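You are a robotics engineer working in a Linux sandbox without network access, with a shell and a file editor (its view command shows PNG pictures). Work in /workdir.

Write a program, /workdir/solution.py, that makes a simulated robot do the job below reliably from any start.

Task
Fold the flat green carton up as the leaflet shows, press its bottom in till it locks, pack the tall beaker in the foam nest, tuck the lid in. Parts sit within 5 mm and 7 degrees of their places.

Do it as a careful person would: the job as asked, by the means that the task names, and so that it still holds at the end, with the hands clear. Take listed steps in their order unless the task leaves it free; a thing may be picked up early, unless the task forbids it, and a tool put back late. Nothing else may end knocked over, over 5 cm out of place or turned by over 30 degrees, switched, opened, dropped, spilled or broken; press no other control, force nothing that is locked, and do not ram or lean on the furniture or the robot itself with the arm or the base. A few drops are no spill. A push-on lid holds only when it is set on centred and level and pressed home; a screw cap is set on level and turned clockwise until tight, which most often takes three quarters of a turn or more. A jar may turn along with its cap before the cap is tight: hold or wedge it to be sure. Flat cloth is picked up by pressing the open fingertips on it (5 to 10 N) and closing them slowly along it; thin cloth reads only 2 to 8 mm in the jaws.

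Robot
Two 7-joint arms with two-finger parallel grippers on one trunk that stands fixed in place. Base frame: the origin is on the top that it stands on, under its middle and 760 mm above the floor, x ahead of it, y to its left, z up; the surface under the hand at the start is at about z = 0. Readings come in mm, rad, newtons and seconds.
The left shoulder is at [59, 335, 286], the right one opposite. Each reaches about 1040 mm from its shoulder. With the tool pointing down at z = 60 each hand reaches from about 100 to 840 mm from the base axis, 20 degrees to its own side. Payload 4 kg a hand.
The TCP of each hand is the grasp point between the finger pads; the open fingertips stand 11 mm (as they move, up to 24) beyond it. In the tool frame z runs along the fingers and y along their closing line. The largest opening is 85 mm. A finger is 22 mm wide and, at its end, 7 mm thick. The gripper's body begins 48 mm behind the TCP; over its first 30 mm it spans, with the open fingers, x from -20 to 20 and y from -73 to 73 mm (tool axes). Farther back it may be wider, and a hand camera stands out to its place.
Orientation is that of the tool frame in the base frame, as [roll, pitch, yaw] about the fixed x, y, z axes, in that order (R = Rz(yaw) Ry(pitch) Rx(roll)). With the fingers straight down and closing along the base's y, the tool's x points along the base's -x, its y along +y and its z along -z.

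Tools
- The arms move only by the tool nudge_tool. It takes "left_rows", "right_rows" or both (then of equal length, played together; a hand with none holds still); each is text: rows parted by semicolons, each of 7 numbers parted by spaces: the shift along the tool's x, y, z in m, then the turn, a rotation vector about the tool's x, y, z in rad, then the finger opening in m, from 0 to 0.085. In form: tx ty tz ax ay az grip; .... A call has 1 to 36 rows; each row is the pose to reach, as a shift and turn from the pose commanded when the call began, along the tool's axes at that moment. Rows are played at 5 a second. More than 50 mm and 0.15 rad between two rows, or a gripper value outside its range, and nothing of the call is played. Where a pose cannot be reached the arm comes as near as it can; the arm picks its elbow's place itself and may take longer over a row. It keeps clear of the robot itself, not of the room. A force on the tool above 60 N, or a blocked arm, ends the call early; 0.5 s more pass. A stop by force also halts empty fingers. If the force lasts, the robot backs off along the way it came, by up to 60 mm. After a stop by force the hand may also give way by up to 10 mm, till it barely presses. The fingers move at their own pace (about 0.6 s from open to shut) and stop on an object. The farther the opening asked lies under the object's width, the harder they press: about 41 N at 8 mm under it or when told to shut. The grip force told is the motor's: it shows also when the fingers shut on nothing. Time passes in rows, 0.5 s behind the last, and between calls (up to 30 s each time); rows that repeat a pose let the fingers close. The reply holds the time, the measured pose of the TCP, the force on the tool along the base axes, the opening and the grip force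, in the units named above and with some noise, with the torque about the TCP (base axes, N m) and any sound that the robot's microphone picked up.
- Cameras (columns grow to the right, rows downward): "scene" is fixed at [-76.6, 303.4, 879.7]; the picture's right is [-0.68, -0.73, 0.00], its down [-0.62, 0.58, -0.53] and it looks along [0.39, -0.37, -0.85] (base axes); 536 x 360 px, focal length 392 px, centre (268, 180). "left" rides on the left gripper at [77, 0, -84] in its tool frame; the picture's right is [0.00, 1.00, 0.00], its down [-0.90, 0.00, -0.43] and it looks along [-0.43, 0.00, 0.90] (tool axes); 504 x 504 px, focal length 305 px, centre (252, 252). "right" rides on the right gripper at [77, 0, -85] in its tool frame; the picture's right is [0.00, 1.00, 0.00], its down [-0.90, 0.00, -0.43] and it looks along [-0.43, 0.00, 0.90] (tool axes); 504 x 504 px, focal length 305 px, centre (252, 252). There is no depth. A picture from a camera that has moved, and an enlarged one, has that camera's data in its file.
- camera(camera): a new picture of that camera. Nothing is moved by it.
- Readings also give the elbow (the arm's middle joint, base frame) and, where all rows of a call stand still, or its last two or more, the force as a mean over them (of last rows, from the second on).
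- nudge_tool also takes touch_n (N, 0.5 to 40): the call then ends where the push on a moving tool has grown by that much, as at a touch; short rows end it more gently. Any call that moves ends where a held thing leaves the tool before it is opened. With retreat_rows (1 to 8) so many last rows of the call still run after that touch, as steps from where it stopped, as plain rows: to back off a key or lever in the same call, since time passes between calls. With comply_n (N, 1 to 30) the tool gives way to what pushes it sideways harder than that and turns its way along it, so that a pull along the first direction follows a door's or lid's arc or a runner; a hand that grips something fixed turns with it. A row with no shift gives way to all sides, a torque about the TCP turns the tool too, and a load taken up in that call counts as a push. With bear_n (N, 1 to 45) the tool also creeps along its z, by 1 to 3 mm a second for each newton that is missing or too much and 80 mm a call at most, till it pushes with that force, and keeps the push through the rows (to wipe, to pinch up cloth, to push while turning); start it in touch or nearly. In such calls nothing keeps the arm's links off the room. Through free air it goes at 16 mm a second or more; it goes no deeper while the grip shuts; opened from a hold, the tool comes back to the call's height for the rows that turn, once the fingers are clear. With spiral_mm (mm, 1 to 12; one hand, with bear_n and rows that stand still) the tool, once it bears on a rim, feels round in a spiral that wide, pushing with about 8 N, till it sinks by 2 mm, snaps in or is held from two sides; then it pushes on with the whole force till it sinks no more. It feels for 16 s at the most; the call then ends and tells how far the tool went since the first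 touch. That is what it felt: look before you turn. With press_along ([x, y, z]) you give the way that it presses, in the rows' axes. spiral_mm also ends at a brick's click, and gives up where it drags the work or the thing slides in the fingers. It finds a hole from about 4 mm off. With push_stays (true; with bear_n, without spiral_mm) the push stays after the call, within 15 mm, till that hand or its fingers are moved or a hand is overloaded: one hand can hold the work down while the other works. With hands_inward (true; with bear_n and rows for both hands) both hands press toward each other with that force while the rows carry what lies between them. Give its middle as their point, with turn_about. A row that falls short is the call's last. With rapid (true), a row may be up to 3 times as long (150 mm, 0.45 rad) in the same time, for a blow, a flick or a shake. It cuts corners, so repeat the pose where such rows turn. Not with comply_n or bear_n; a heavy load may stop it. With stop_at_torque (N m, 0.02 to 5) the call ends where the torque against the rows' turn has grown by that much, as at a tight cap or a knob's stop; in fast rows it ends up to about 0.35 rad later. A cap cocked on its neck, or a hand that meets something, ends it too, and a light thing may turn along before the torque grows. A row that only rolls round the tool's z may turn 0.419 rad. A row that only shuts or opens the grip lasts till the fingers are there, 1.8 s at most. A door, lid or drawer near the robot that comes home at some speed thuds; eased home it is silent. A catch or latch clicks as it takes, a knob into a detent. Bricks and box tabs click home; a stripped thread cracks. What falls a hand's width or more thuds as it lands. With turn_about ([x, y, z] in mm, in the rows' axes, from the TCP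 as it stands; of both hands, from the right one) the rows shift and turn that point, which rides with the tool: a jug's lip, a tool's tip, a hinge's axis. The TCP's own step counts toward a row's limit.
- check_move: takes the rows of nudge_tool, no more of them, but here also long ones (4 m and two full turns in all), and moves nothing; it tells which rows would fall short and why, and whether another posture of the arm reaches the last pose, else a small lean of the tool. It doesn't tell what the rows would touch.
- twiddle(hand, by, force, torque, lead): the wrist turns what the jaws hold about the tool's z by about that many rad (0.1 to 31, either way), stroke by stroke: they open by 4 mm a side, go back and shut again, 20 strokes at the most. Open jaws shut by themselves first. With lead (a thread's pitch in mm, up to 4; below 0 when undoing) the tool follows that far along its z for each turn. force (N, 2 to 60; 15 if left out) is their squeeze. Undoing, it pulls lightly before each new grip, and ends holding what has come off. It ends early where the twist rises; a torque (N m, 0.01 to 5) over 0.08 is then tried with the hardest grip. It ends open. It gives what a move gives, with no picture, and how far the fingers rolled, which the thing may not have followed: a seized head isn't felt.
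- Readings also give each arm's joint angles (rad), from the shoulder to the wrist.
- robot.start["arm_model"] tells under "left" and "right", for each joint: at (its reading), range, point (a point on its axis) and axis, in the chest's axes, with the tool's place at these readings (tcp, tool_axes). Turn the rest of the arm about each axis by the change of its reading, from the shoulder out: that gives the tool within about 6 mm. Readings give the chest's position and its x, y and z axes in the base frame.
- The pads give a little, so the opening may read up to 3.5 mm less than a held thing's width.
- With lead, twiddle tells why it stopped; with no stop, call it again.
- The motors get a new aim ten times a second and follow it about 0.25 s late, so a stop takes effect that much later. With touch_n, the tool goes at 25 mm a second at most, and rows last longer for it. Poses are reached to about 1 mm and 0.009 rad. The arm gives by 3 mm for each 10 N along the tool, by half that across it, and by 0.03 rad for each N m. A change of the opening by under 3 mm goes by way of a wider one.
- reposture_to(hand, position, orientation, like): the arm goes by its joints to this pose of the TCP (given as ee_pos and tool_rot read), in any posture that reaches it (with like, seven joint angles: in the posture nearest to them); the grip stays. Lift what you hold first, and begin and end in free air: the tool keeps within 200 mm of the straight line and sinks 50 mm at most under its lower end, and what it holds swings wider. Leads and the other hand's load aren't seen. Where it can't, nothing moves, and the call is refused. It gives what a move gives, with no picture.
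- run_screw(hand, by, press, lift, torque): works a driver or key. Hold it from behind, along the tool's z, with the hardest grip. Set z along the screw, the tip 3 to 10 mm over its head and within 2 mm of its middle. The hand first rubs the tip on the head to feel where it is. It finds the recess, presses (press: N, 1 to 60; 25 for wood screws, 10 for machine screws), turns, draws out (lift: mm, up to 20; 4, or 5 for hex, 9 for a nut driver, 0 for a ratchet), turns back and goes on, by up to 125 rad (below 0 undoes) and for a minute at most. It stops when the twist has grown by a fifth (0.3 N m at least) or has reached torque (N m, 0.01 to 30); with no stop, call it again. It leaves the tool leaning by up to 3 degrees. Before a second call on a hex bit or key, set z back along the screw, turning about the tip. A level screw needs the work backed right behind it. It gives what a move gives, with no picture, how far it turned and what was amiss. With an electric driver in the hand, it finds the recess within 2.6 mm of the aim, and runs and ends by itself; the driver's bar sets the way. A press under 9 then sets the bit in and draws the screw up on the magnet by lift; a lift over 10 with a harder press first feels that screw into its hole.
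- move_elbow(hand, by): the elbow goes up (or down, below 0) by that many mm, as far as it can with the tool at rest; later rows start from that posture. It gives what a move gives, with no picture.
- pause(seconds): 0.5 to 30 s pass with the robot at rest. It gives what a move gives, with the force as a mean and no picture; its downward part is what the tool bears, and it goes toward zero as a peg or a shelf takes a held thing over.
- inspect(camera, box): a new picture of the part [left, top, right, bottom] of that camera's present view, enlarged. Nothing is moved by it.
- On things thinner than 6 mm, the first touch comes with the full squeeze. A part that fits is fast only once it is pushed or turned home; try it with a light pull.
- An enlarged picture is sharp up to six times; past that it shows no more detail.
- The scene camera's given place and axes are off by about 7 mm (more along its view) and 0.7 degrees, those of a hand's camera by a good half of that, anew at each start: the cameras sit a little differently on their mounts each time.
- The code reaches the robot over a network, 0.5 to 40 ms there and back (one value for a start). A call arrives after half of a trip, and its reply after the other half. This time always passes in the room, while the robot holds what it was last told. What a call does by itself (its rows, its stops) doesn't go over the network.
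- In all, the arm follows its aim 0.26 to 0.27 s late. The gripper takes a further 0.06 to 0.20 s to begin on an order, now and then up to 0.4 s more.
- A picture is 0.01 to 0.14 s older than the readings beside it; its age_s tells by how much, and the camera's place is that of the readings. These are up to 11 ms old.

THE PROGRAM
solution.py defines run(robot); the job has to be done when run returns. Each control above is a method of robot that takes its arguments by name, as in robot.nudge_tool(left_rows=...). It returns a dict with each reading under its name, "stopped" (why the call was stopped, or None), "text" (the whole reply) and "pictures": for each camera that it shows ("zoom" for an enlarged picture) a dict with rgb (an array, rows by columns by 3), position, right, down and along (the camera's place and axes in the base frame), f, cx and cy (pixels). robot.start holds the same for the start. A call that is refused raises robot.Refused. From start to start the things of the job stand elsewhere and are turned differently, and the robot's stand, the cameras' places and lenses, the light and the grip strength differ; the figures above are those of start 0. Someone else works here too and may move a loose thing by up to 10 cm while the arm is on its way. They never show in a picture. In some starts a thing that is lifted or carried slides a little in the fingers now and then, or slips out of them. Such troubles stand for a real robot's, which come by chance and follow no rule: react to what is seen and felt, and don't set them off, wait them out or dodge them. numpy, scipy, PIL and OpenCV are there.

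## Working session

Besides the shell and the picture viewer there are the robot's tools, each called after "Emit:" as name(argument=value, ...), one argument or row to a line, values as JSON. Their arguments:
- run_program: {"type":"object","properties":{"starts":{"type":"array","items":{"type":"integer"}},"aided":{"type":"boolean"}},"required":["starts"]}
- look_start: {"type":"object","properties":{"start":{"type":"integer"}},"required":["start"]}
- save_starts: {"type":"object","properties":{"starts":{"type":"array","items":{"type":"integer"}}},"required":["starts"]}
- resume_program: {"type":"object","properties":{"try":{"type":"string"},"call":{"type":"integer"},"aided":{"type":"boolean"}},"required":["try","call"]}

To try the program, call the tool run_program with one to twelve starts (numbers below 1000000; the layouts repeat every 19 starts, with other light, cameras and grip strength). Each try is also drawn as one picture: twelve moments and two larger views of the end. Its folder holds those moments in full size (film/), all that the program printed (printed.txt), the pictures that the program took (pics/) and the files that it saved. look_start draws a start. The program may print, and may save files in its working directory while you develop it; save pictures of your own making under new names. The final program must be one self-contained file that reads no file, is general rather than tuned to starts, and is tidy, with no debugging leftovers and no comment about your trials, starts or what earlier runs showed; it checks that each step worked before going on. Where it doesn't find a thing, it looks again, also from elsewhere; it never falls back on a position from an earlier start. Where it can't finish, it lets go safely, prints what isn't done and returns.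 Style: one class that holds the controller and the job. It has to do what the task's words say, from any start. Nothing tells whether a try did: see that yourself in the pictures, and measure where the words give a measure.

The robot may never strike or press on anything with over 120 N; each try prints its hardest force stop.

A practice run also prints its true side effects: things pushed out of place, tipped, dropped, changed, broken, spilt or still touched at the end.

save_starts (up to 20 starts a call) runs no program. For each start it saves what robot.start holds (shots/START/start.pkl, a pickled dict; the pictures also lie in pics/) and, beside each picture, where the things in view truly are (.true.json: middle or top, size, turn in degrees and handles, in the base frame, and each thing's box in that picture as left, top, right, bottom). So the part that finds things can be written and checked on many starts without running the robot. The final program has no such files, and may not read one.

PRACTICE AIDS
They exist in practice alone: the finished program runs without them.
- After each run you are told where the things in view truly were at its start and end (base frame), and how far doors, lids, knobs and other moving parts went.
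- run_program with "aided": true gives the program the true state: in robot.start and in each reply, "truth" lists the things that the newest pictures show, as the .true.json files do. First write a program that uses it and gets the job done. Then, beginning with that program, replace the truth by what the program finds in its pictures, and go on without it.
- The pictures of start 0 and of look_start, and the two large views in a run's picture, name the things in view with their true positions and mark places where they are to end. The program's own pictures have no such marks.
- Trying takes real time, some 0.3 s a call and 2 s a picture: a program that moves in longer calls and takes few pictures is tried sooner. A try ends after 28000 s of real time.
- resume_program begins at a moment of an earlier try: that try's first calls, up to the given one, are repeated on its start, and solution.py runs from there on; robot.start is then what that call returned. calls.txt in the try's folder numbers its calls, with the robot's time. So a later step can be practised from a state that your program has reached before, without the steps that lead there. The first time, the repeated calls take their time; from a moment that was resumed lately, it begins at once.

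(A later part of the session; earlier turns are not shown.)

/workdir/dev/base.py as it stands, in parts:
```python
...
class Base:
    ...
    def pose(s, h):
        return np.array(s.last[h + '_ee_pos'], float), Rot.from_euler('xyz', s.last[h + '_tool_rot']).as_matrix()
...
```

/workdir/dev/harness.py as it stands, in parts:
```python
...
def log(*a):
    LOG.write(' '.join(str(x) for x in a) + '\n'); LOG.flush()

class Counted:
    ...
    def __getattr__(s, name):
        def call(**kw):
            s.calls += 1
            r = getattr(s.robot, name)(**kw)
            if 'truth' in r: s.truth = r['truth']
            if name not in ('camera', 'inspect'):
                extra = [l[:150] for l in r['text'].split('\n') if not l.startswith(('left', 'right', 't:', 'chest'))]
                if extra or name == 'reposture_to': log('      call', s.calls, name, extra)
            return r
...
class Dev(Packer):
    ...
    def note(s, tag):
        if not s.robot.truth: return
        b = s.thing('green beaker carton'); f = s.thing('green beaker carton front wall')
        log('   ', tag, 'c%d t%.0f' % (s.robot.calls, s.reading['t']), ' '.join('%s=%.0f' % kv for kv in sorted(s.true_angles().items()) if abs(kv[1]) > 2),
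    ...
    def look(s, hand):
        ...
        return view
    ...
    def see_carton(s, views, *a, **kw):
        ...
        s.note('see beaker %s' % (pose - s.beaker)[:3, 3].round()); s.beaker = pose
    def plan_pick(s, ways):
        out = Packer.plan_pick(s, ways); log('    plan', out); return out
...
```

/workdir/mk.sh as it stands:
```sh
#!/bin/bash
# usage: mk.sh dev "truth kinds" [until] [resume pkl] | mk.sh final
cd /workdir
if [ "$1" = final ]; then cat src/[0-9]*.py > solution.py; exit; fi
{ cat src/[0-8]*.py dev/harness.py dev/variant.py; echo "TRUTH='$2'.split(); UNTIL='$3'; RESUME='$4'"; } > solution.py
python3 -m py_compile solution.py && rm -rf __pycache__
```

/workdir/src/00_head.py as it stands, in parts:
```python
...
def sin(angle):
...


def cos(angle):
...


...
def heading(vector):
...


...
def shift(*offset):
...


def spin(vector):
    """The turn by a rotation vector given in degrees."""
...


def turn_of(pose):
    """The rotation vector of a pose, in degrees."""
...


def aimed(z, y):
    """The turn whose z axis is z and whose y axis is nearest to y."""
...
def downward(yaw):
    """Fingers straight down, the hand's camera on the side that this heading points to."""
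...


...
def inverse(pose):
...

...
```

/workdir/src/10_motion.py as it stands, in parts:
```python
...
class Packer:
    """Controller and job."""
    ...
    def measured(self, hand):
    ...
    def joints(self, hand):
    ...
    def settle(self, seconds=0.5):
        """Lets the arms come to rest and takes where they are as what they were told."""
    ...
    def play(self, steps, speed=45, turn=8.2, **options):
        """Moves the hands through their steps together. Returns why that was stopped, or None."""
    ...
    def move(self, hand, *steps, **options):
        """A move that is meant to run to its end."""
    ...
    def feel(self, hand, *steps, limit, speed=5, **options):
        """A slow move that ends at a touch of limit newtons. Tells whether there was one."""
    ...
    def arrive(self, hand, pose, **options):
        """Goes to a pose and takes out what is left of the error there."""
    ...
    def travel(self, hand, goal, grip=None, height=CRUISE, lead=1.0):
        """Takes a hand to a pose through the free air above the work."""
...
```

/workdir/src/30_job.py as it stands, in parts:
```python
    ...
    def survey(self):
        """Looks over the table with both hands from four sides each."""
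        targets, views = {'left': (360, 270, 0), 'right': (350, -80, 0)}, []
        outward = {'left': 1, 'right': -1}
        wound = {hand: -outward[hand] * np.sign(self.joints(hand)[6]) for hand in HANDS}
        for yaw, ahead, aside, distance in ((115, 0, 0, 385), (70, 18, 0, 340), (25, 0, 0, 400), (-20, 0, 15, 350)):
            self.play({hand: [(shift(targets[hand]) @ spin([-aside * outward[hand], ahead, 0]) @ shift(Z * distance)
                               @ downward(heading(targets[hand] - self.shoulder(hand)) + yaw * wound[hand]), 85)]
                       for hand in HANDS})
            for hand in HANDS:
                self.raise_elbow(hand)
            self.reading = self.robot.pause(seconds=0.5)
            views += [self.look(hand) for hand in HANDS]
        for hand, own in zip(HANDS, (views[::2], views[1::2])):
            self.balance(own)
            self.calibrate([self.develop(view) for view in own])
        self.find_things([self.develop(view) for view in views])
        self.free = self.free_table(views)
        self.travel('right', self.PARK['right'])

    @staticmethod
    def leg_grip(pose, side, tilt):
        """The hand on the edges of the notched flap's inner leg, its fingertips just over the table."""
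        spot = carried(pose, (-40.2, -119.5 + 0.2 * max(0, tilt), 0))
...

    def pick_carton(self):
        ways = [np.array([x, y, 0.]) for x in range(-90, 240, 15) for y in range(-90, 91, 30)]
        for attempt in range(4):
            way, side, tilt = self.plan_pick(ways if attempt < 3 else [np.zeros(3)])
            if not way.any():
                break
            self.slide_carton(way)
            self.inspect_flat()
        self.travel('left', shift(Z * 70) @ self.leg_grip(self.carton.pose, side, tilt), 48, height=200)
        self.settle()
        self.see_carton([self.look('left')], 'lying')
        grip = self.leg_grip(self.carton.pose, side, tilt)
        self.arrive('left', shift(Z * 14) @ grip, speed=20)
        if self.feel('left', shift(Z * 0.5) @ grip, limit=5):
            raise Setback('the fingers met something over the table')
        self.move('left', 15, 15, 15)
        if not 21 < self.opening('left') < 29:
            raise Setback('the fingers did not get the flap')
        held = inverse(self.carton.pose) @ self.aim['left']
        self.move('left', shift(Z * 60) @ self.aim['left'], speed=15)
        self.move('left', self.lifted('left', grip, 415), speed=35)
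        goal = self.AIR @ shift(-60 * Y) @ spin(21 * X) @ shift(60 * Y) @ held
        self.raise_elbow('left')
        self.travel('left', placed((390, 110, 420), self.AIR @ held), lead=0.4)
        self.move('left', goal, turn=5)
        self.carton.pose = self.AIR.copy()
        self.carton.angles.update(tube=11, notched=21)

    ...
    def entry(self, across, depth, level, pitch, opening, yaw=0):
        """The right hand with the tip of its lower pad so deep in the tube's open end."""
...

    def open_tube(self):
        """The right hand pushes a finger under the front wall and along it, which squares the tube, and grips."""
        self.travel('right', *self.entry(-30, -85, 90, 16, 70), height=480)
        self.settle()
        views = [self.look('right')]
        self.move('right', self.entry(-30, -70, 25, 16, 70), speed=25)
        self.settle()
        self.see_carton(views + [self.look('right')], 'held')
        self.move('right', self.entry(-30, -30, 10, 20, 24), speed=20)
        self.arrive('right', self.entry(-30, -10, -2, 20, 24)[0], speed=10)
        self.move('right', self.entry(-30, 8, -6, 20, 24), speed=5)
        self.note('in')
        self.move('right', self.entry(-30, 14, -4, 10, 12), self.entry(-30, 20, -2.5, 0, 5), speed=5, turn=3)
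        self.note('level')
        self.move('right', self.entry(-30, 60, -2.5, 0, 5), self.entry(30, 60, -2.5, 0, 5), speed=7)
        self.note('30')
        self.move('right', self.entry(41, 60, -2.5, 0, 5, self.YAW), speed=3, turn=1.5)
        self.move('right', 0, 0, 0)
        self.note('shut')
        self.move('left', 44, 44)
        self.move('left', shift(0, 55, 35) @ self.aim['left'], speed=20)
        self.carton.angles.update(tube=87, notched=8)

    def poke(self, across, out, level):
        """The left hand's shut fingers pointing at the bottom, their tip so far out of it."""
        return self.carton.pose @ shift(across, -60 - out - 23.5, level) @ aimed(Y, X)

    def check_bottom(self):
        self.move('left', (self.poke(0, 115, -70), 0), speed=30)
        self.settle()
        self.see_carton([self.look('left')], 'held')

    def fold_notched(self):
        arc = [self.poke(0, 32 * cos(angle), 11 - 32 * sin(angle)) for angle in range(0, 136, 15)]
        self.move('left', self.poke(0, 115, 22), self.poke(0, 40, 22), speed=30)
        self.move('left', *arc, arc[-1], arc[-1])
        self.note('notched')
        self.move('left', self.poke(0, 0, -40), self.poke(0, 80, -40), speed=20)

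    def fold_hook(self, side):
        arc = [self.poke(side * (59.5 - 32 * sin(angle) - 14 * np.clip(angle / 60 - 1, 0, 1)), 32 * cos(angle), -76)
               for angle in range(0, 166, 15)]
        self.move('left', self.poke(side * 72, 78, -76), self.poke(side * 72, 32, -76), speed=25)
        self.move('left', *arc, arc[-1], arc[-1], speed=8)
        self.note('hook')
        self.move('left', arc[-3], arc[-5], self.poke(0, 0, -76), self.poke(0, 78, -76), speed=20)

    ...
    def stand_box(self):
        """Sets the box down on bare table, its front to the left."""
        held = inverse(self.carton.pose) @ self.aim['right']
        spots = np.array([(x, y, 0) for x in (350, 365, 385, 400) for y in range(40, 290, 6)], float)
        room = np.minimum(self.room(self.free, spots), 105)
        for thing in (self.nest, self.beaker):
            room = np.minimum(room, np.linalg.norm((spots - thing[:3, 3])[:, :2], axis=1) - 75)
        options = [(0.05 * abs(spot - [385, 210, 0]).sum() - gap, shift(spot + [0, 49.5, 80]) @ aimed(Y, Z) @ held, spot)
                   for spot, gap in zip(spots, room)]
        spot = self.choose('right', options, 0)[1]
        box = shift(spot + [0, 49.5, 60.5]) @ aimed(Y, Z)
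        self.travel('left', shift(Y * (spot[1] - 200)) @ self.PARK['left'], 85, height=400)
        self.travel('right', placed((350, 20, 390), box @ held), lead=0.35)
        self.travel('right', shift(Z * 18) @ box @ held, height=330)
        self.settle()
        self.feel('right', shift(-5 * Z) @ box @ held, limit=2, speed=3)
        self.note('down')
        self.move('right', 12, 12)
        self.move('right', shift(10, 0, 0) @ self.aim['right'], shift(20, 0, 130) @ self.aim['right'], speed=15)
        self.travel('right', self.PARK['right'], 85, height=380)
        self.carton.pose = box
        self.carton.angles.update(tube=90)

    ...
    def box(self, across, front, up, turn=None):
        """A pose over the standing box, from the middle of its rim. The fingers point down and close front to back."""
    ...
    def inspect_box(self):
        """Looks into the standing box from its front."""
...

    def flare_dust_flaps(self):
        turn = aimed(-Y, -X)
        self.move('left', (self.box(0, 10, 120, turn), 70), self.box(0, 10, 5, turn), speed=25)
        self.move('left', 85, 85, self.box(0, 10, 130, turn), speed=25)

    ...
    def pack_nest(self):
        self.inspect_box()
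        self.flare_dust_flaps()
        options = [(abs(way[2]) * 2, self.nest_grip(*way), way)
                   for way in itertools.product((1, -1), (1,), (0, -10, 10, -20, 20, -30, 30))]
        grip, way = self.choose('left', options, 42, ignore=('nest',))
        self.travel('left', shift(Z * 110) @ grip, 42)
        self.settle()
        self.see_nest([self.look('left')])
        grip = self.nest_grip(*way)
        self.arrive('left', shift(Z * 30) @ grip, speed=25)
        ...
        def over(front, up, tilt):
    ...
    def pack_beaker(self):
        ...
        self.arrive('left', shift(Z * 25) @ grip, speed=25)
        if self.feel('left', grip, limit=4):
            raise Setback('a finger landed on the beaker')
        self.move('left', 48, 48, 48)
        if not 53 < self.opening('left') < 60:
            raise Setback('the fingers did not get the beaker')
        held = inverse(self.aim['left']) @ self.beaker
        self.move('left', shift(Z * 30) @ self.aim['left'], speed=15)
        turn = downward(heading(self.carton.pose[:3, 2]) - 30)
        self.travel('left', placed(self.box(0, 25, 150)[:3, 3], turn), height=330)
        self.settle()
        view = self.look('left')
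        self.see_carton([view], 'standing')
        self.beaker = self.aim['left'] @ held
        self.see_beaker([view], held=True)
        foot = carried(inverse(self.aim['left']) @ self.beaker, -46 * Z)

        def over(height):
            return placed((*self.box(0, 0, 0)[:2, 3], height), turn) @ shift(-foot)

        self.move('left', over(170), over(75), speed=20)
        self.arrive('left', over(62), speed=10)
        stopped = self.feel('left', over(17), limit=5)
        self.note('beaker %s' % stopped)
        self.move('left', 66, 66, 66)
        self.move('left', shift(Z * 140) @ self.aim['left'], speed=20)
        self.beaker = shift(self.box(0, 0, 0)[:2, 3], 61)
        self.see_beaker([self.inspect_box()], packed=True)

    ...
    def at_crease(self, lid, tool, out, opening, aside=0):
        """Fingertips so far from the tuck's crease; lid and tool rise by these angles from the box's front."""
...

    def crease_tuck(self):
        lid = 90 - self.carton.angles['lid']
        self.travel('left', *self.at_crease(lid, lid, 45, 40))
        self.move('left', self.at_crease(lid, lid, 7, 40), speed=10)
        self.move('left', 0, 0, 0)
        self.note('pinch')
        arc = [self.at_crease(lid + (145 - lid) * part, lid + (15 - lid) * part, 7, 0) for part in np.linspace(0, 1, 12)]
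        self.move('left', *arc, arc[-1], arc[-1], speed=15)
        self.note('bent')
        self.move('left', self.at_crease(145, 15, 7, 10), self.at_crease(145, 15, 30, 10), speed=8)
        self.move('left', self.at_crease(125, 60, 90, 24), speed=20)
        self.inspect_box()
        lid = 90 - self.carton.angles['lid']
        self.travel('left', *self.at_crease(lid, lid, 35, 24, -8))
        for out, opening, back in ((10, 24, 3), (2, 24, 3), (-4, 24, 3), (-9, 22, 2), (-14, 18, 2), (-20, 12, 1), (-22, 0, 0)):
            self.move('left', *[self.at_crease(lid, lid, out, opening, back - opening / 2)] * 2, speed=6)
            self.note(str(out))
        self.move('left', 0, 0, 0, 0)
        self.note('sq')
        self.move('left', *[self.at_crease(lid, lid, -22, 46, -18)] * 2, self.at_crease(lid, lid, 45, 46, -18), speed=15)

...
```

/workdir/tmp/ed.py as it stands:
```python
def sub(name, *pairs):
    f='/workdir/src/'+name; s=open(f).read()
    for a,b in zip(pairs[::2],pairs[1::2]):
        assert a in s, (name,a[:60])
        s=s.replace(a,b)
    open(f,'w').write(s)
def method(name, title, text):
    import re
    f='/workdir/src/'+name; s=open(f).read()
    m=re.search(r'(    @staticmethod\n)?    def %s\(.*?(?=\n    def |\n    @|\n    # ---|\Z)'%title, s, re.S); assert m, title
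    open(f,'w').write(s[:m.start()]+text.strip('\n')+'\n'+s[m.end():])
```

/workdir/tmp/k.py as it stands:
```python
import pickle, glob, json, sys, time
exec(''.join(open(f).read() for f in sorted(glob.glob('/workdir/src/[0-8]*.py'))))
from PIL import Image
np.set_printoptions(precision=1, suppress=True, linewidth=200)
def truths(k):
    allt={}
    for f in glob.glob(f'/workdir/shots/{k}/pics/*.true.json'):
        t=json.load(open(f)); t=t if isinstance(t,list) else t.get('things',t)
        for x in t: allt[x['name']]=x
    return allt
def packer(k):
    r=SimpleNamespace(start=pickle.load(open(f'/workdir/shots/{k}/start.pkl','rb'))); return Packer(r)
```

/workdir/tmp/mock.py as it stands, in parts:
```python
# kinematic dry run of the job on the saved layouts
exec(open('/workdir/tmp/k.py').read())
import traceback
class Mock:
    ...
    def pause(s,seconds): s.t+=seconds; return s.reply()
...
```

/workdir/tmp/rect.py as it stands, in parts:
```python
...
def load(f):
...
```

```bash
cd /workdir; grep -n "88\b\|87\b\|89\b" runs/032_start4/calls.txt | head -5 | cut -c1-300; cat > dev/variant.py <<'E'
def variant(p):
    pass
E
python3 - <<'E'
import sys; sys.path.insert(0,'/workdir/tmp')
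from ed import *
sub('30_job.py', "spin(21 * X)", "spin(9 * X)", "tube=11, notched=21", "tube=10, notched=9")
method('30_job.py','open_tube','''
    def open_tube(self):
        """The right hand pries the tube open with a finger, slides it into the corner, which squares it, and grips."""
        self.travel('right', *self.entry(-30, -85, 90, 16, 70), height=480)
        self.settle()
        views = [self.look('right')]
        self.move('right', self.entry(-30, -70, 25, 16, 70), speed=25)
        self.settle()
        self.see_carton(views + [self.look('right')], 'held')
        self.move('right', self.entry(-30, -35, 20, 35, 36), speed=20)
        self.arrive('right', self.entry(-30, -10, 3, 35, 36)[0], speed=10)
        self.move('right', self.entry(-30, 0, -5, 35, 36), self.entry(-30, 26, -21, 35, 36), speed=5)
        self.note('in')
        self.move('right', *(self.entry(-30, 32 * cos(pitch), -2.5 - 32 * sin(pitch), pitch, 8 + 40 * sin(pitch))
                             for pitch in (28, 21, 14, 7, 0)), speed=5, turn=3.6)
        self.note('level')
        self.move('right', self.entry(-30, 60, -2.5, 0, 6), self.entry(30, 60, -2.5, 0, 6), speed=7)
        self.note('30')
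        self.move('right', self.entry(38, 60, -2, 0, 5, self.YAW), speed=3, turn=1.5)
        self.note('38')
        stopped = self.feel('right', self.entry(46, 60, -2, 0, 5, self.YAW), limit=3, speed=1.5)
        self.note('corner %s %s' % (stopped, (inverse(self.carton.pose) @ self.aim['right'])[:3, 3]))
        self.move('right', 0, 0, 0)
        self.note('shut')
        self.move('left', 44, 44)
        self.move('left', shift(0, 55, 35) @ self.aim['left'], speed=20)
        self.carton.angles.update(tube=87, notched=8)
''')
method('30_job.py','check_bottom','''
    def check_bottom(self):
        """Measures the held carton from its bottom end and turns it back if it has moved in the grip."""
        self.move('left', (self.poke(0, 115, -70), 0), speed=30)
        self.settle()
        self.see_carton([self.look('left')], 'held')
        if np.linalg.norm(turn_of(inverse(self.AIR) @ self.carton.pose)) > 5:
            self.move('right', self.AIR @ inverse(self.carton.pose) @ self.aim['right'], speed=10, turn=3)
            self.carton.pose = self.AIR.copy()
            self.move('left', self.poke(0, 115, -70), speed=20)
            self.settle()
            self.see_carton([self.look('left')], 'held')
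''')
method('30_job.py','fold_notched','''
    def fold_notched(self):
        """Pushes the notched flap into the tube in line with the right hand's grip, then creases it from its middle."""
        arc = [self.poke(36 * np.clip((135 - angle) / 30, 0, 1), radius * cos(angle), 11 - radius * sin(angle))
               for angle in range(0, 136, 15) for radius in [38 if angle < 110 else 32]]
        self.move('left', self.poke(36, 115, 22), self.poke(36, 46, 22), speed=30)
        self.move('left', *arc[:6])
        self.note('n75')
        self.move('left', *arc[6:8], speed=4)
        self.note('n105')
        self.move('left', *arc[8:], arc[-1], arc[-1], speed=10)
        self.note('notched')
        self.move('left', self.poke(0, 0, -40), self.poke(0, 80, -40), speed=20)
''')
sub('30_job.py', """        self.move('right', shift(10, 0, 0) @ self.aim['right'], shift(20, 0, 130) @ self.aim['right'], speed=15)
""", """        self.move('right', shift(10, 0, 0) @ self.aim['right'], shift(20, 0, 85) @ self.aim['right'], speed=15)
""")
method('30_job.py','flare_dust_flaps','''
    def flare_flaps(self):
        """Bends the dust flaps outward and the lid back, to make room for the hand."""
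        turn = aimed(-Y, -X)
        self.move('left', (self.box(0, 10, 120, turn), 70), self.box(0, 10, 5, turn), speed=25)
        self.move('left', 85, 85, 85)
        self.note('flare')
        self.move('left', self.box(0, 10, 100, turn), speed=25)
        self.move('left', (self.box(0, -20, 85, turn), 20), self.box(0, -95, 70, turn), self.box(0, -95, 70, turn), speed=12)
        self.note('lid back')
        self.move('left', self.box(0, 10, 150, turn), speed=25)
        self.note('flared')
''')
sub('30_job.py','self.flare_dust_flaps()','self.flare_flaps()',
 "turn = downward(heading(self.carton.pose[:3, 2]) - 30)", "turn = downward(heading(self.carton.pose[:3, 2]) - 45)",
 "stopped = self.feel('left', over(17), limit=5)", "stopped = self.feel('left', over(21), limit=5)")
method('30_job.py','crease_tuck','''
    def bend_tuck(self):
        """Pinches the tuck and swings the lid back under it, which bends it far enough to be squeezed."""
        lid = 90 - self.carton.angles['lid']
        tool = lid - self.carton.angles['tuck']
        self.travel('left', *self.at_crease(lid, tool, 45, 36), height=260)
        self.move('left', self.at_crease(lid, tool, 7, 36), speed=10)
        self.move('left', 0, 0, 0)
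        self.note('pinch')
        self.move('left', *(self.at_crease(lid + (150 - lid) * part, tool + (6 - tool) * part, 7, 0)
                            for part in np.linspace(0, 1, 12)), speed=15)
        self.reading = self.robot.pause(seconds=6)
        self.note('bent')
        self.move('left', self.at_crease(140, 15, 7, 0), self.at_crease(128, 30, 7, 0), speed=10)
        self.move('left', self.at_crease(128, 30, 7, 30), self.at_crease(128, 30, 70, 30), speed=15)

    def squeeze_tuck(self):
        """Presses the bent tuck flat against the lid, so that it stays folded a little beyond square."""
        lid = 90 - self.carton.angles['lid']
        self.travel('left', *self.at_crease(lid, lid, 35, 24, -8))
        for out, opening, back in ((10, 24, 3), (2, 24, 3), (-4, 24, 3), (-9, 22, 2), (-14, 18, 2), (-20, 12, 1), (-22, 0, 0)):
            self.move('left', *[self.at_crease(lid, lid, out, opening, back - opening / 2)] * 2, speed=6)
            self.note(str(out))
        self.move('left', 0, 0, 0, 0)
        self.note('sq')
        self.move('left', *[self.at_crease(lid, lid, -22, 46, -18)] * 2, self.at_crease(lid, lid, 45, 46, -18), speed=15)

    def crease_tuck(self):
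        self.bend_tuck()
        self.inspect_box()
        self.squeeze_tuck()
''')
E
python3 - <<'E'
f='/workdir/dev/harness.py'; s=open(f).read()
s=s.replace("    def plan_pick(s, ways):", """    def play(s, steps, **kw):
        why = Packer.play(s, steps, **kw)
        if why and 'short' in why: log('      SHORT', [(h, s.joints(h).round(2).tolist(), s.measured(h)[:3, 3]) for h in steps])
        return why
    def plan_pick(s, ways):""")
s=s.replace("extra = [l[:150] for l in r['text'].split('\\n') if not l.startswith(('left', 'right', 't:', 'chest'))]","extra = [l[:190] for l in r['text'].split('\\n') if not l.startswith(('left_', 'right_', 't:', 'chest'))]")
open(f,'w').write(s)
E
cat tmp/mock.py | head -40; ./mk.sh dev "things carton nest beaker" ""; python3 tmp/mock.py 1 3 14 2>&1 | tail -12 | cut -c1-200
```

```text
59:59 87.8 s pause
60:60 87.8 s camera
61:61 89.7 s nudge_tool
87:87 151.8 s nudge_tool
88:88 155.5 s nudge_tool
# kinematic dry run of the job on the saved layouts
exec(open('/workdir/tmp/k.py').read())
import traceback
class Mock:
    class Refused(Exception): pass
    def __init__(s,k):
        s.start=pickle.load(open(f'/workdir/shots/{k}/start.pkl','rb')); s.k=Packer(SimpleNamespace(start=s.start))
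        s.q={h:s.k.joints(h) for h in HANDS}; s.pose=dict(s.k.aim); s.g={h:85. for h in HANDS}; s.t=0; s.msgs=[]; s.step=''; s.n=0; s.dy=max(0,truths(k).get('foam nest',{'centre':[0,0]})['centre'][1]+60); s.op=dict(s.g)
    def reply(s,stopped=None):
        r=dict(t=s.t,stopped=stopped,text=''); s.n+=1
        for h in HANDS:
            r.update({h+'_ee_pos':s.pose[h][:3,3].tolist(),h+'_tool_rot':Rotation.from_matrix(s.pose[h][:3,:3]).as_euler('xyz').tolist(),h+'_wrist_force':[0,0,0],h+'_opening':s.op[h],h+'_finger_force':0,h+'_joint angles':s.q[h].tolist()})
        return r
    def say(s,m):
        m=s.step+':'+m
        if not any(x[:len(s.step)+8]==m[:len(s.step)+8] for x in s.msgs): s.msgs.append(m)
    def nudge_tool(s,**kw):
        for h in HANDS:
            if h+'_rows' not in kw: continue
            R=np.array([[float(x) for x in r.split()] for r in kw[h+'_rows'].split(';')]); assert len(R)<=36
            P=[s.pose[h]@shift(r[:3]*1000)@spin(np.degrees(r[3:6])) for r in R]
            for a,b in zip([s.pose[h]]+P,P):
                assert np.linalg.norm((a-b)[:3,3])<50 and np.linalg.norm(turn_of(inverse(a)@b))<8.59
                s.q[h],m=s.k.follow(h,s.q[h],[b])
                if m<0.0: s.say(f'{h[0]}limit {m:.2f} {b[:3,3].round()} q{np.argmax(abs(s.q[h])/[3.05,2.2,3.05,2.53,3.05,2.04,3.05])+1}')
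                pts=s.k.chain(h,s.q[h])[1]
                if pts[:,1].max()>520+s.dy: s.say(f'{h[0]}window {pts[:,1].max():.0f}')
            s.pose[h]=P[-1]; g=R[-1,6]*1000; assert 0<=R[:,6].min() and R[:,6].max()<=.085
            if abs(g-s.g[h])>.1: s.op[h]={(48,15):26,(42,8):16,(80,48):56,(85,48):56 if s.step=='pack_beaker' else 48}.get((round(s.g[h]),round(g)),g)
            s.g[h]=g
        s.t+=len(R)*.2+.5
        return s.reply('force' if kw.get('touch_n')==4 and s.step=='pick_carton' else None)
    def pause(s,seconds): s.t+=seconds; return s.reply()
    def move_elbow(s,hand,by):
        for _ in range(40): s.q[hand]=s.q[hand]+s.k.joint_step(hand,s.q[hand],s.pose[hand],rise=.4)[0]
        s.t+=2; return s.reply()
    def reposture_to(s,hand,position,orientation,like):
        s.say(f'{hand[0]}REPOSTURE {np.round(position)}'); s.pose[hand]=shift(position); s.pose[hand][:3,:3]=Rotation.from_euler('xyz',orientation).as_matrix(); s.q[hand]=np.array(like); s.t+=14; return s.reply()
class Dry(Packer):
    def look(s,h): s.looks+=1; return SimpleNamespace(hand=h)
1 304 167 27 45,-30,1,-22 | 0,0,1,-22 | open_tube:rREPOSTURE [ 435. -198.  543.]
3 324 179 28 0,0,1,-8
14 299 162 26 0,0,1,0 | open_tube:rREPOSTURE [ 435. -198.  543.] | stand_box:rlimit -0.06 [324. 324. 165.] q6
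```

```bash
cd /workdir; python3 - <<'E'
import sys; sys.path.insert(0,'/workdir/tmp')
from ed import *
sub('30_job.py', "        self.travel('right', self.PARK['right'])\n\n    @staticmethod\n    def leg_grip", "\n    @staticmethod\n    def leg_grip",
"    def pick_carton(self):\n", "    def pick_carton(self):\n        self.travel('right', self.AIR @ shift(-30, 260, 110) @ spin(X * 16) @ aimed(-Y, Z), 70, height=480)\n",
"shift(spot + [0, 49.5, 80]) @ aimed(Y, Z) @ held, spot)", "shift(spot + [0, 49.5, 150]) @ aimed(Y, Z) @ held, spot)")
E
./mk.sh dev "things carton nest beaker" ""; python3 tmp/mock.py 1 3 4 14 2>&1 | tail -12 | cut -c1-200
```

```text
1 303 167 27 pick_carton:rREPOSTURE [ 425. -307.  525.] | pick_carton:rlimit -0.15 [ 425. -307.  525.] q6 | 45,-30,1,-22 | 0,0,1,-22 | open_tube:rlimit -0.00 [ 428. -270.  531.] q6
3 336 182 28 pick_carton:rREPOSTURE [ 425. -307.  525.] | pick_carton:rlimit -0.15 [ 425. -307.  525.] q6 | 0,0,1,-8
4 347 185 28 pick_carton:rREPOSTURE [ 425. -307.  525.] | pick_carton:rlimit -0.15 [ 425. -307.  525.] q6 | 0,0,1,-22 | pack_beaker:rREPOSTURE [325.  11. 260.] | pack_beaker:rlimit -0.06 [325.  11. 13
14 308 164 26 pick_carton:rREPOSTURE [ 425. -307.  525.] | pick_carton:rlimit -0.15 [ 425. -307.  525.] q6 | 0,0,1,0
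```

```bash
cd /workdir; sed -i 's/shift(-30, 260, 110) @ spin(X \* 16) @ aimed(-Y, Z), 70, height=480)/shift(-30, 200, 110) @ spin(X * 45) @ aimed(-Y, Z), 70)/' src/30_job.py; ./mk.sh dev "things carton nest beaker" ""; python3 tmp/mock.py 0 1 2 3 4 5 6 14 18 2>&1 | tail -12 | cut -c1-250
```

```text
0 285 159 26 0,0,1,-15 | pick_carton:llimit -0.01 [367.  27. 251.] q7
1 294 165 27 45,-30,1,-22 | 0,0,1,-22
2 283 160 26 0,0,1,-8
3 324 179 28 0,0,1,-8
4 335 182 28 0,0,1,-22 | pack_beaker:rREPOSTURE [325.  11. 260.] | pack_beaker:rlimit -0.06 [325.  11. 136.] q7
5 290 163 27 195,-30,1,-8 | 0,0,1,-8
6 285 160 26 0,0,1,-22
14 298 162 26 0,0,1,0
18 344 188 29 -75,-60,1,0 | 0,0,1,0
```

```bash
cd /workdir; python3 -c "
import pickle,glob
for f in glob.glob('runs/032_start4/see_*things.pkl'):
    d=pickle.load(open(f,'rb')); print([t for t in d['truth'] if t['name']=='tall beaker'][0]); print([t for t in d['truth'] if t['name']=='foam nest'][0])
"
```

```text
{'name': 'tall beaker', 'centre': [320.0, -261.0, 29.0], 'size': [58.0, 58.0, 92.0], 'yaw': 2.0, 'tilt': 89, 'foot_top_z': [-8.0, 65.0]}
{'name': 'foam nest', 'centre': [189.0, -110.0, 32.0], 'size': [103.0, 93.0, 48.0], 'yaw': 139.0, 'tilt': 0, 'foot_top_z': [8.0, 56.0]}
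```

Emit:
run_program(
  starts=[1,5,14],
  aided=true,
)

```text
start 1: the program ran to its end; ended at 192 s after 111 calls; force stops 0; side effects: none; picture: runs/035_start1/film.png
truly, at the start (base frame, mm): green beaker carton middle [335.0, 315.0, 0.0], turned -149.0 degrees; foam nest middle [159.0, 25.0, 32.0], turned -32.0 degrees; tall beaker middle [333.0, -46.0, 54.0], turned 85.0 degrees; tuck flap middle [572.0, 29.0, 270.0], turned to 78.0 degrees (shut 90.0, open 0.0); tuck flap middle [568.0, 501.0, 141.0], turned to 87.0 degrees (shut 90.0, open 0.0); front wall middle [568.0, 29.0, 178.0], turned to 90.0 degrees (shut 0.0, open 90.0); tuck flap middle [562.0, 35.0, 111.0], turned to 58.0 degrees (shut 90.0, open 0.0); second dust flap middle [614.0, 534.0, 121.0], turned to 82.0 degrees (shut 90.0, open 0.0); lid middle [618.0, 499.0, 135.0], turned to 72.0 degrees (shut 90.0, open -15.0); first dust flap middle [615.0, -6.0, 242.0], turned to 80.0 degrees (shut 90.0, open 0.0); front wall middle [566.0, 146.0, 178.0], turned to 89.9 degrees (shut 0.0, open 90.0); lid middle [622.0, 28.0, 259.0], turned to 67.0 degrees (shut 90.0, open -15.0); side wall middle [617.0, -26.0, 179.0], turned to 90.0 degrees (shut 0.0, open 90.0); notched bottom flap middle [598.0, 29.0, 123.0], turned to 89.8 degrees (shut 90.0, open 0.0); first dust flap middle [611.0, 465.0, 121.0], turned to 82.0 degrees (shut 90.0, open 0.0); white foam pad middle [727.0, 583.0, 336.0], turned -90.0 degrees
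truly, at the end (base frame, mm): green beaker carton middle [388.0, 105.0, 30.0], turned 180.0 degrees; foam nest middle [159.0, 25.0, 32.0], turned -32.0 degrees; tall beaker middle [333.0, -46.0, 54.0], turned 85.0 degrees; green beaker carton tuck flap middle [388.0, -40.0, 114.0], turned to -0.1 degrees (shut 90.0, open 0.0); green beaker carton lid middle [388.0, 10.0, 84.0], turned to 1.6 degrees (shut 90.0, open 0.0); green beaker carton second dust flap middle [442.0, 61.0, 114.0], turned to 0.0 degrees (shut 90.0, open 0.0); green beaker carton first dust flap middle [331.0, 62.0, 114.0], turned to -3.5 degrees (shut 90.0, open 0.0); green beaker carton front wall middle [387.0, 155.0, 115.0], turned to 89.0 degrees (shut 90.0, open 4.0); green beaker carton other side wall middle [442.0, 129.0, 73.0], turned to 89.0 degrees (shut 90.0, open 4.0); green beaker carton side wall middle [333.0, 130.0, 73.0], turned to 89.0 degrees (shut 90.0, open 4.0); front wall middle [568.0, 29.0, 178.0], turned to 90.0 degrees (shut 0.0, open 90.0); tuck flap middle [562.0, 35.0, 111.0], turned to 58.0 degrees (shut 90.0, open 0.0); tuck flap middle [572.0, 29.0, 270.0], turned to 78.0 degrees (shut 90.0, open 0.0); front wall middle [566.0, 35.0, 58.0], turned to 90.0 degrees (shut 0.0, open 90.0); green beaker carton notched bottom flap middle [387.0, 188.0, 63.0], turned to 91.8 degrees (shut 90.0, open 0.0); side wall middle [617.0, -26.0, 179.0], turned to 90.0 degrees (shut 0.0, open 90.0)
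truly, parts that move: tuck flap turns from 90 (shut) to 0 (open) degrees: 78 at the start, 78 to 78 on the way, 78 at the end; tuck flap turns from 90 (shut) to 0 (open) degrees: 87 at the start, 87 to 87 on the way, 87 at the end; front wall turns from 0 (shut) to 90 (open) degrees: 90 at the start, 90 to 90 on the way, 90 at the end; tuck flap turns from 90 (shut) to 0 (open) degrees: 58 at the start, 58 to 58 on the way, 58 at the end; second dust flap turns from 90 (shut) to 0 (open) degrees: 82 at the start, 80 to 88.5 on the way, 80 at the end; lid turns from 90 (shut) to -15 (open) degrees: 72 at the start, 72 to 72 on the way, 72 at the end; first dust flap turns from 90 (shut) to 0 (open) degrees: 80 at the start, 80 to 80 on the way, 80 at the end; front wall turns from 0 (shut) to 90 (open) degrees: 89.9 at the start, 89.9 to 89.9 on the way, 89.9 at the end
pack_nest Setback('the left hand was stopped: a row fell short')

start 5: the program ran to its end; ended at 212 s after 120 calls; force stops 0; side effects: beaker carton lid is still touched; picture: runs/035_start5/film.png
truly, at the start (base frame, mm): green beaker carton middle [228.0, 299.0, 0.0], turned -160.0 degrees; foam nest middle [166.0, -10.0, 31.0], turned 175.0 degrees; tall beaker middle [323.0, 46.0, 54.0], turned -111.0 degrees; tuck flap middle [572.0, 79.0, 270.0], turned to 78.0 degrees (shut 90.0, open 0.0); tuck flap middle [569.0, 551.0, 141.0], turned to 87.0 degrees (shut 90.0, open 0.0); front wall middle [568.0, 79.0, 178.0], turned to 90.0 degrees (shut 0.0, open 90.0); first dust flap middle [615.0, 44.0, 242.0], turned to 80.0 degrees (shut 90.0, open 0.0); lid middle [622.0, 78.0, 259.0], turned to 67.0 degrees (shut 90.0, open -15.0); tuck flap middle [570.0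, 196.0, 267.0], turned to 87.0 degrees (shut 90.0, open 0.0); second dust flap middle [616.0, 113.0, 242.0], turned to 80.0 degrees (shut 90.0, open 0.0); lid middle [618.0, 549.0, 135.0], turned to 72.0 degrees (shut 90.0, open -15.0); second dust flap middle [614.0, 584.0, 121.0], turned to 82.0 degrees (shut 90.0, open 0.0); tuck flap middle [570.0, 435.0, 133.0], turned to 86.0 degrees (shut 90.0, open 0.0); first dust flap middle [611.0, 515.0, 121.0], turned to 82.0 degrees (shut 90.0, open 0.0); first dust flap middle [613.0, 161.0, 242.0], turned to 80.0 degrees (shut 90.0, open 0.0); tuck flap middle [562.0, 85.0, 111.0], turned to 58.0 degrees (shut 90.0, open 0.0)
truly, at the end (base frame, mm): green beaker carton middle [351.0, 104.0, 71.0], turned 178.0 degrees; foam nest middle [166.0, -9.0, 31.0], turned 175.0 degrees; tall beaker middle [328.0, 36.0, 58.0], turned -112.0 degrees; green beaker carton lid middle [363.0, 29.0, 102.0], turned to -83.4 degrees (shut 90.0, open 0.0); green beaker carton tuck flap middle [351.0, -25.0, 83.0], turned to -0.0 degrees (shut 90.0, open 0.0); green beaker carton first dust flap middle [344.0, 113.0, 182.0], turned to -3.7 degrees (shut 90.0, open 0.0); beaker board middle [288.0, 25.0, 4.0], turned -93.0 degrees; green beaker carton second dust flap middle [443.0, 109.0, 131.0], turned to -1.2 degrees (shut 90.0, open 0.0); green beaker carton side wall middle [314.0, 149.0, 117.0], turned to 89.0 degrees (shut 90.0, open 4.0); green beaker carton other side wall middle [411.0, 145.0, 68.0], turned to 89.0 degrees (shut 90.0, open 4.0); green beaker carton bottom tongue flap middle [327.0, 159.0, 19.0], turned to 45.4 degrees (shut 90.0, open 0.0); green beaker carton front wall middle [374.0, 191.0, 113.0], turned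 to 89.0 degrees (shut 90.0, open 4.0); green beaker carton notched bottom flap middle [347.0, 192.0, 59.0], turned to 95.8 degrees (shut 90.0, open 0.0); count key middle [189.0, -108.0, 37.0], slid to -0.0 (shut 0.0, open 5.0); tally counter middle [205.0, -125.0, 23.0], turned -90.0 degrees; tuck flap middle [562.0, 85.0, 111.0], turned to 58.0 degrees (shut 90.0, open 0.0)
truly, parts that move: tuck flap turns from 90 (shut) to 0 (open) degrees: 78 at the start, 78 to 78 on the way, 78 at the end; tuck flap turns from 90 (shut) to 0 (open) degrees: 87 at the start, 87 to 87 on the way, 87 at the end; front wall turns from 0 (shut) to 90 (open) degrees: 90 at the start, 89.9 to 90 on the way, 90 at the end; first dust flap turns from 90 (shut) to 0 (open) degrees: 80 at the start, 80 to 80 on the way, 80 at the end; lid turns from 90 (shut) to -15 (open) degrees: 67 at the start, 67 to 67 on the way, 67 at the end; tuck flap turns from 90 (shut) to 0 (open) degrees: 87 at the start, 87 to 87 on the way, 87 at the end; second dust flap turns from 90 (shut) to 0 (open) degrees: 80 at the start, 80 to 80 on the way, 80 at the end; lid turns from 90 (shut) to -15 (open) degrees: 72 at the start, 72 to 72 on the way, 72 at the end
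pack_nest Setback('the left hand was stopped: a row fell short')

start 14: the program ran to its end; ended at 238 s after 136 calls; force stops 0; side effects: beaker is still touched; picture: runs/035_start14/film.png
truly, at the start (base frame, mm): green beaker carton middle [250.0, 344.0, 0.0], turned 36.0 degrees; foam nest middle [159.0, 147.0, 32.0], turned 5.0 degrees; tall beaker middle [351.0, 91.0, 54.0], turned -157.0 degrees; tuck flap middle [557.0, 413.0, 235.0], turned to 63.0 degrees (shut 90.0, open 0.0); tuck flap middle [570.0, 535.0, 133.0], turned to 86.0 degrees (shut 90.0, open 0.0); second dust flap middle [608.0, 447.0, 239.0], turned to 88.5 degrees (shut 90.0, open 0.0); tuck flap middle [569.0, 651.0, 141.0], turned to 87.0 degrees (shut 90.0, open 0.0); front wall middle [561.0, 413.0, 178.0], turned to 89.9 degrees (shut 0.0, open 90.0); other side wall middle [612.0, 467.0, 180.0], turned to 89.9 degrees (shut 0.0, open 90.0); lid middle [611.0, 413.0, 242.0], turned to 87.2 degrees (shut 90.0, open -15.0); tuck flap middle [572.0, 179.0, 270.0], turned to 78.0 degrees (shut 90.0, open 0.0); lid middle [620.0, 533.0, 131.0], turned to 76.5 degrees (shut 90.0, open -15.0); first dust flap middle [611.0, 615.0, 121.0], turned to 82.0 degrees (shut 90.0, open 0.0); lid middle [618.0, 649.0, 135.0], turned to 72.0 degrees (shut 90.0, open -15.0); tuck flap middle [563.0, 417.0, 111.0], turned to 58.0 degrees (shut 90.0, open 0.0); front wall middle [569.0, 535.0, 58.0], turned to 90.0 degrees (shut 0.0, open 90.0)
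truly, at the end (base frame, mm): green beaker carton middle [433.0, 194.0, 60.0], turned -164.0 degrees; foam nest middle [419.0, 241.0, 55.0], turned -74.0 degrees; tall beaker middle [320.0, 110.0, 35.0], turned 173.0 degrees; beaker board middle [248.0, 127.0, 4.0], turned -86.0 degrees; green beaker carton side wall middle [367.0, 227.0, 59.0], turned to 89.0 degrees (shut 90.0, open 4.0); green beaker carton first dust flap middle [352.0, 226.0, 133.0], turned to -44.0 degrees (shut 90.0, open 0.0); green beaker carton first hooked bottom flap middle [390.0, 217.0, 2.0], turned to 89.8 degrees (shut 90.0, open 0.0); green beaker carton lid middle [433.0, 193.0, 169.0], turned to -0.4 degrees (shut 90.0, open 0.0); green beaker carton bottom tongue flap middle [426.0, 219.0, 1.0], turned to 89.8 degrees (shut 90.0, open 0.0); count key middle [189.0, -8.0, 37.0], slid to -0.0 (shut 0.0, open 5.0); tally counter middle [205.0, -25.0, 23.0], turned -90.0 degrees; green beaker carton front wall middle [405.0, 289.0, 58.0], turned to 89.0 degrees (shut 90.0, open 4.0); green beaker carton other side wall middle [472.0, 256.0, 59.0], turned to 89.0 degrees (shut 90.0, open 4.0); zero key middle [189.0, -47.0, 37.0], slid to -0.0 (shut 0.0, open 5.0); tuck flap middle [562.0, 185.0, 111.0], turned to 58.0 degrees (shut 90.0, open 0.0); front wall middle [566.0, 185.0, 58.0], turned to 90.0 degrees (shut 0.0, open 90.0)
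truly, parts that move: tuck flap turns from 90 (shut) to 0 (open) degrees: 63 at the start, 63 to 63 on the way, 63 at the end; tuck flap turns from 90 (shut) to 0 (open) degrees: 86 at the start, 86 to 86 on the way, 86 at the end; second dust flap turns from 90 (shut) to 0 (open) degrees: 88.5 at the start, 80 to 88.5 on the way, 80 at the end; tuck flap turns from 90 (shut) to 0 (open) degrees: 87 at the start, 87 to 87 on the way, 87 at the end; front wall turns from 0 (shut) to 90 (open) degrees: 89.9 at the start, 89.9 to 89.9 on the way, 89.9 at the end; other side wall turns from 0 (shut) to 90 (open) degrees: 89.9 at the start, 89.9 to 90 on the way, 89.9 at the end; lid turns from 90 (shut) to -15 (open) degrees: 87.2 at the start, 87.2 to 87.2 on the way, 87.2 at the end; tuck flap turns from 90 (shut) to 0 (open) degrees: 78 at the start, 78 to 78 on the way, 78 at the end
pack_beaker Setback('the fingers did not get the beaker')
```

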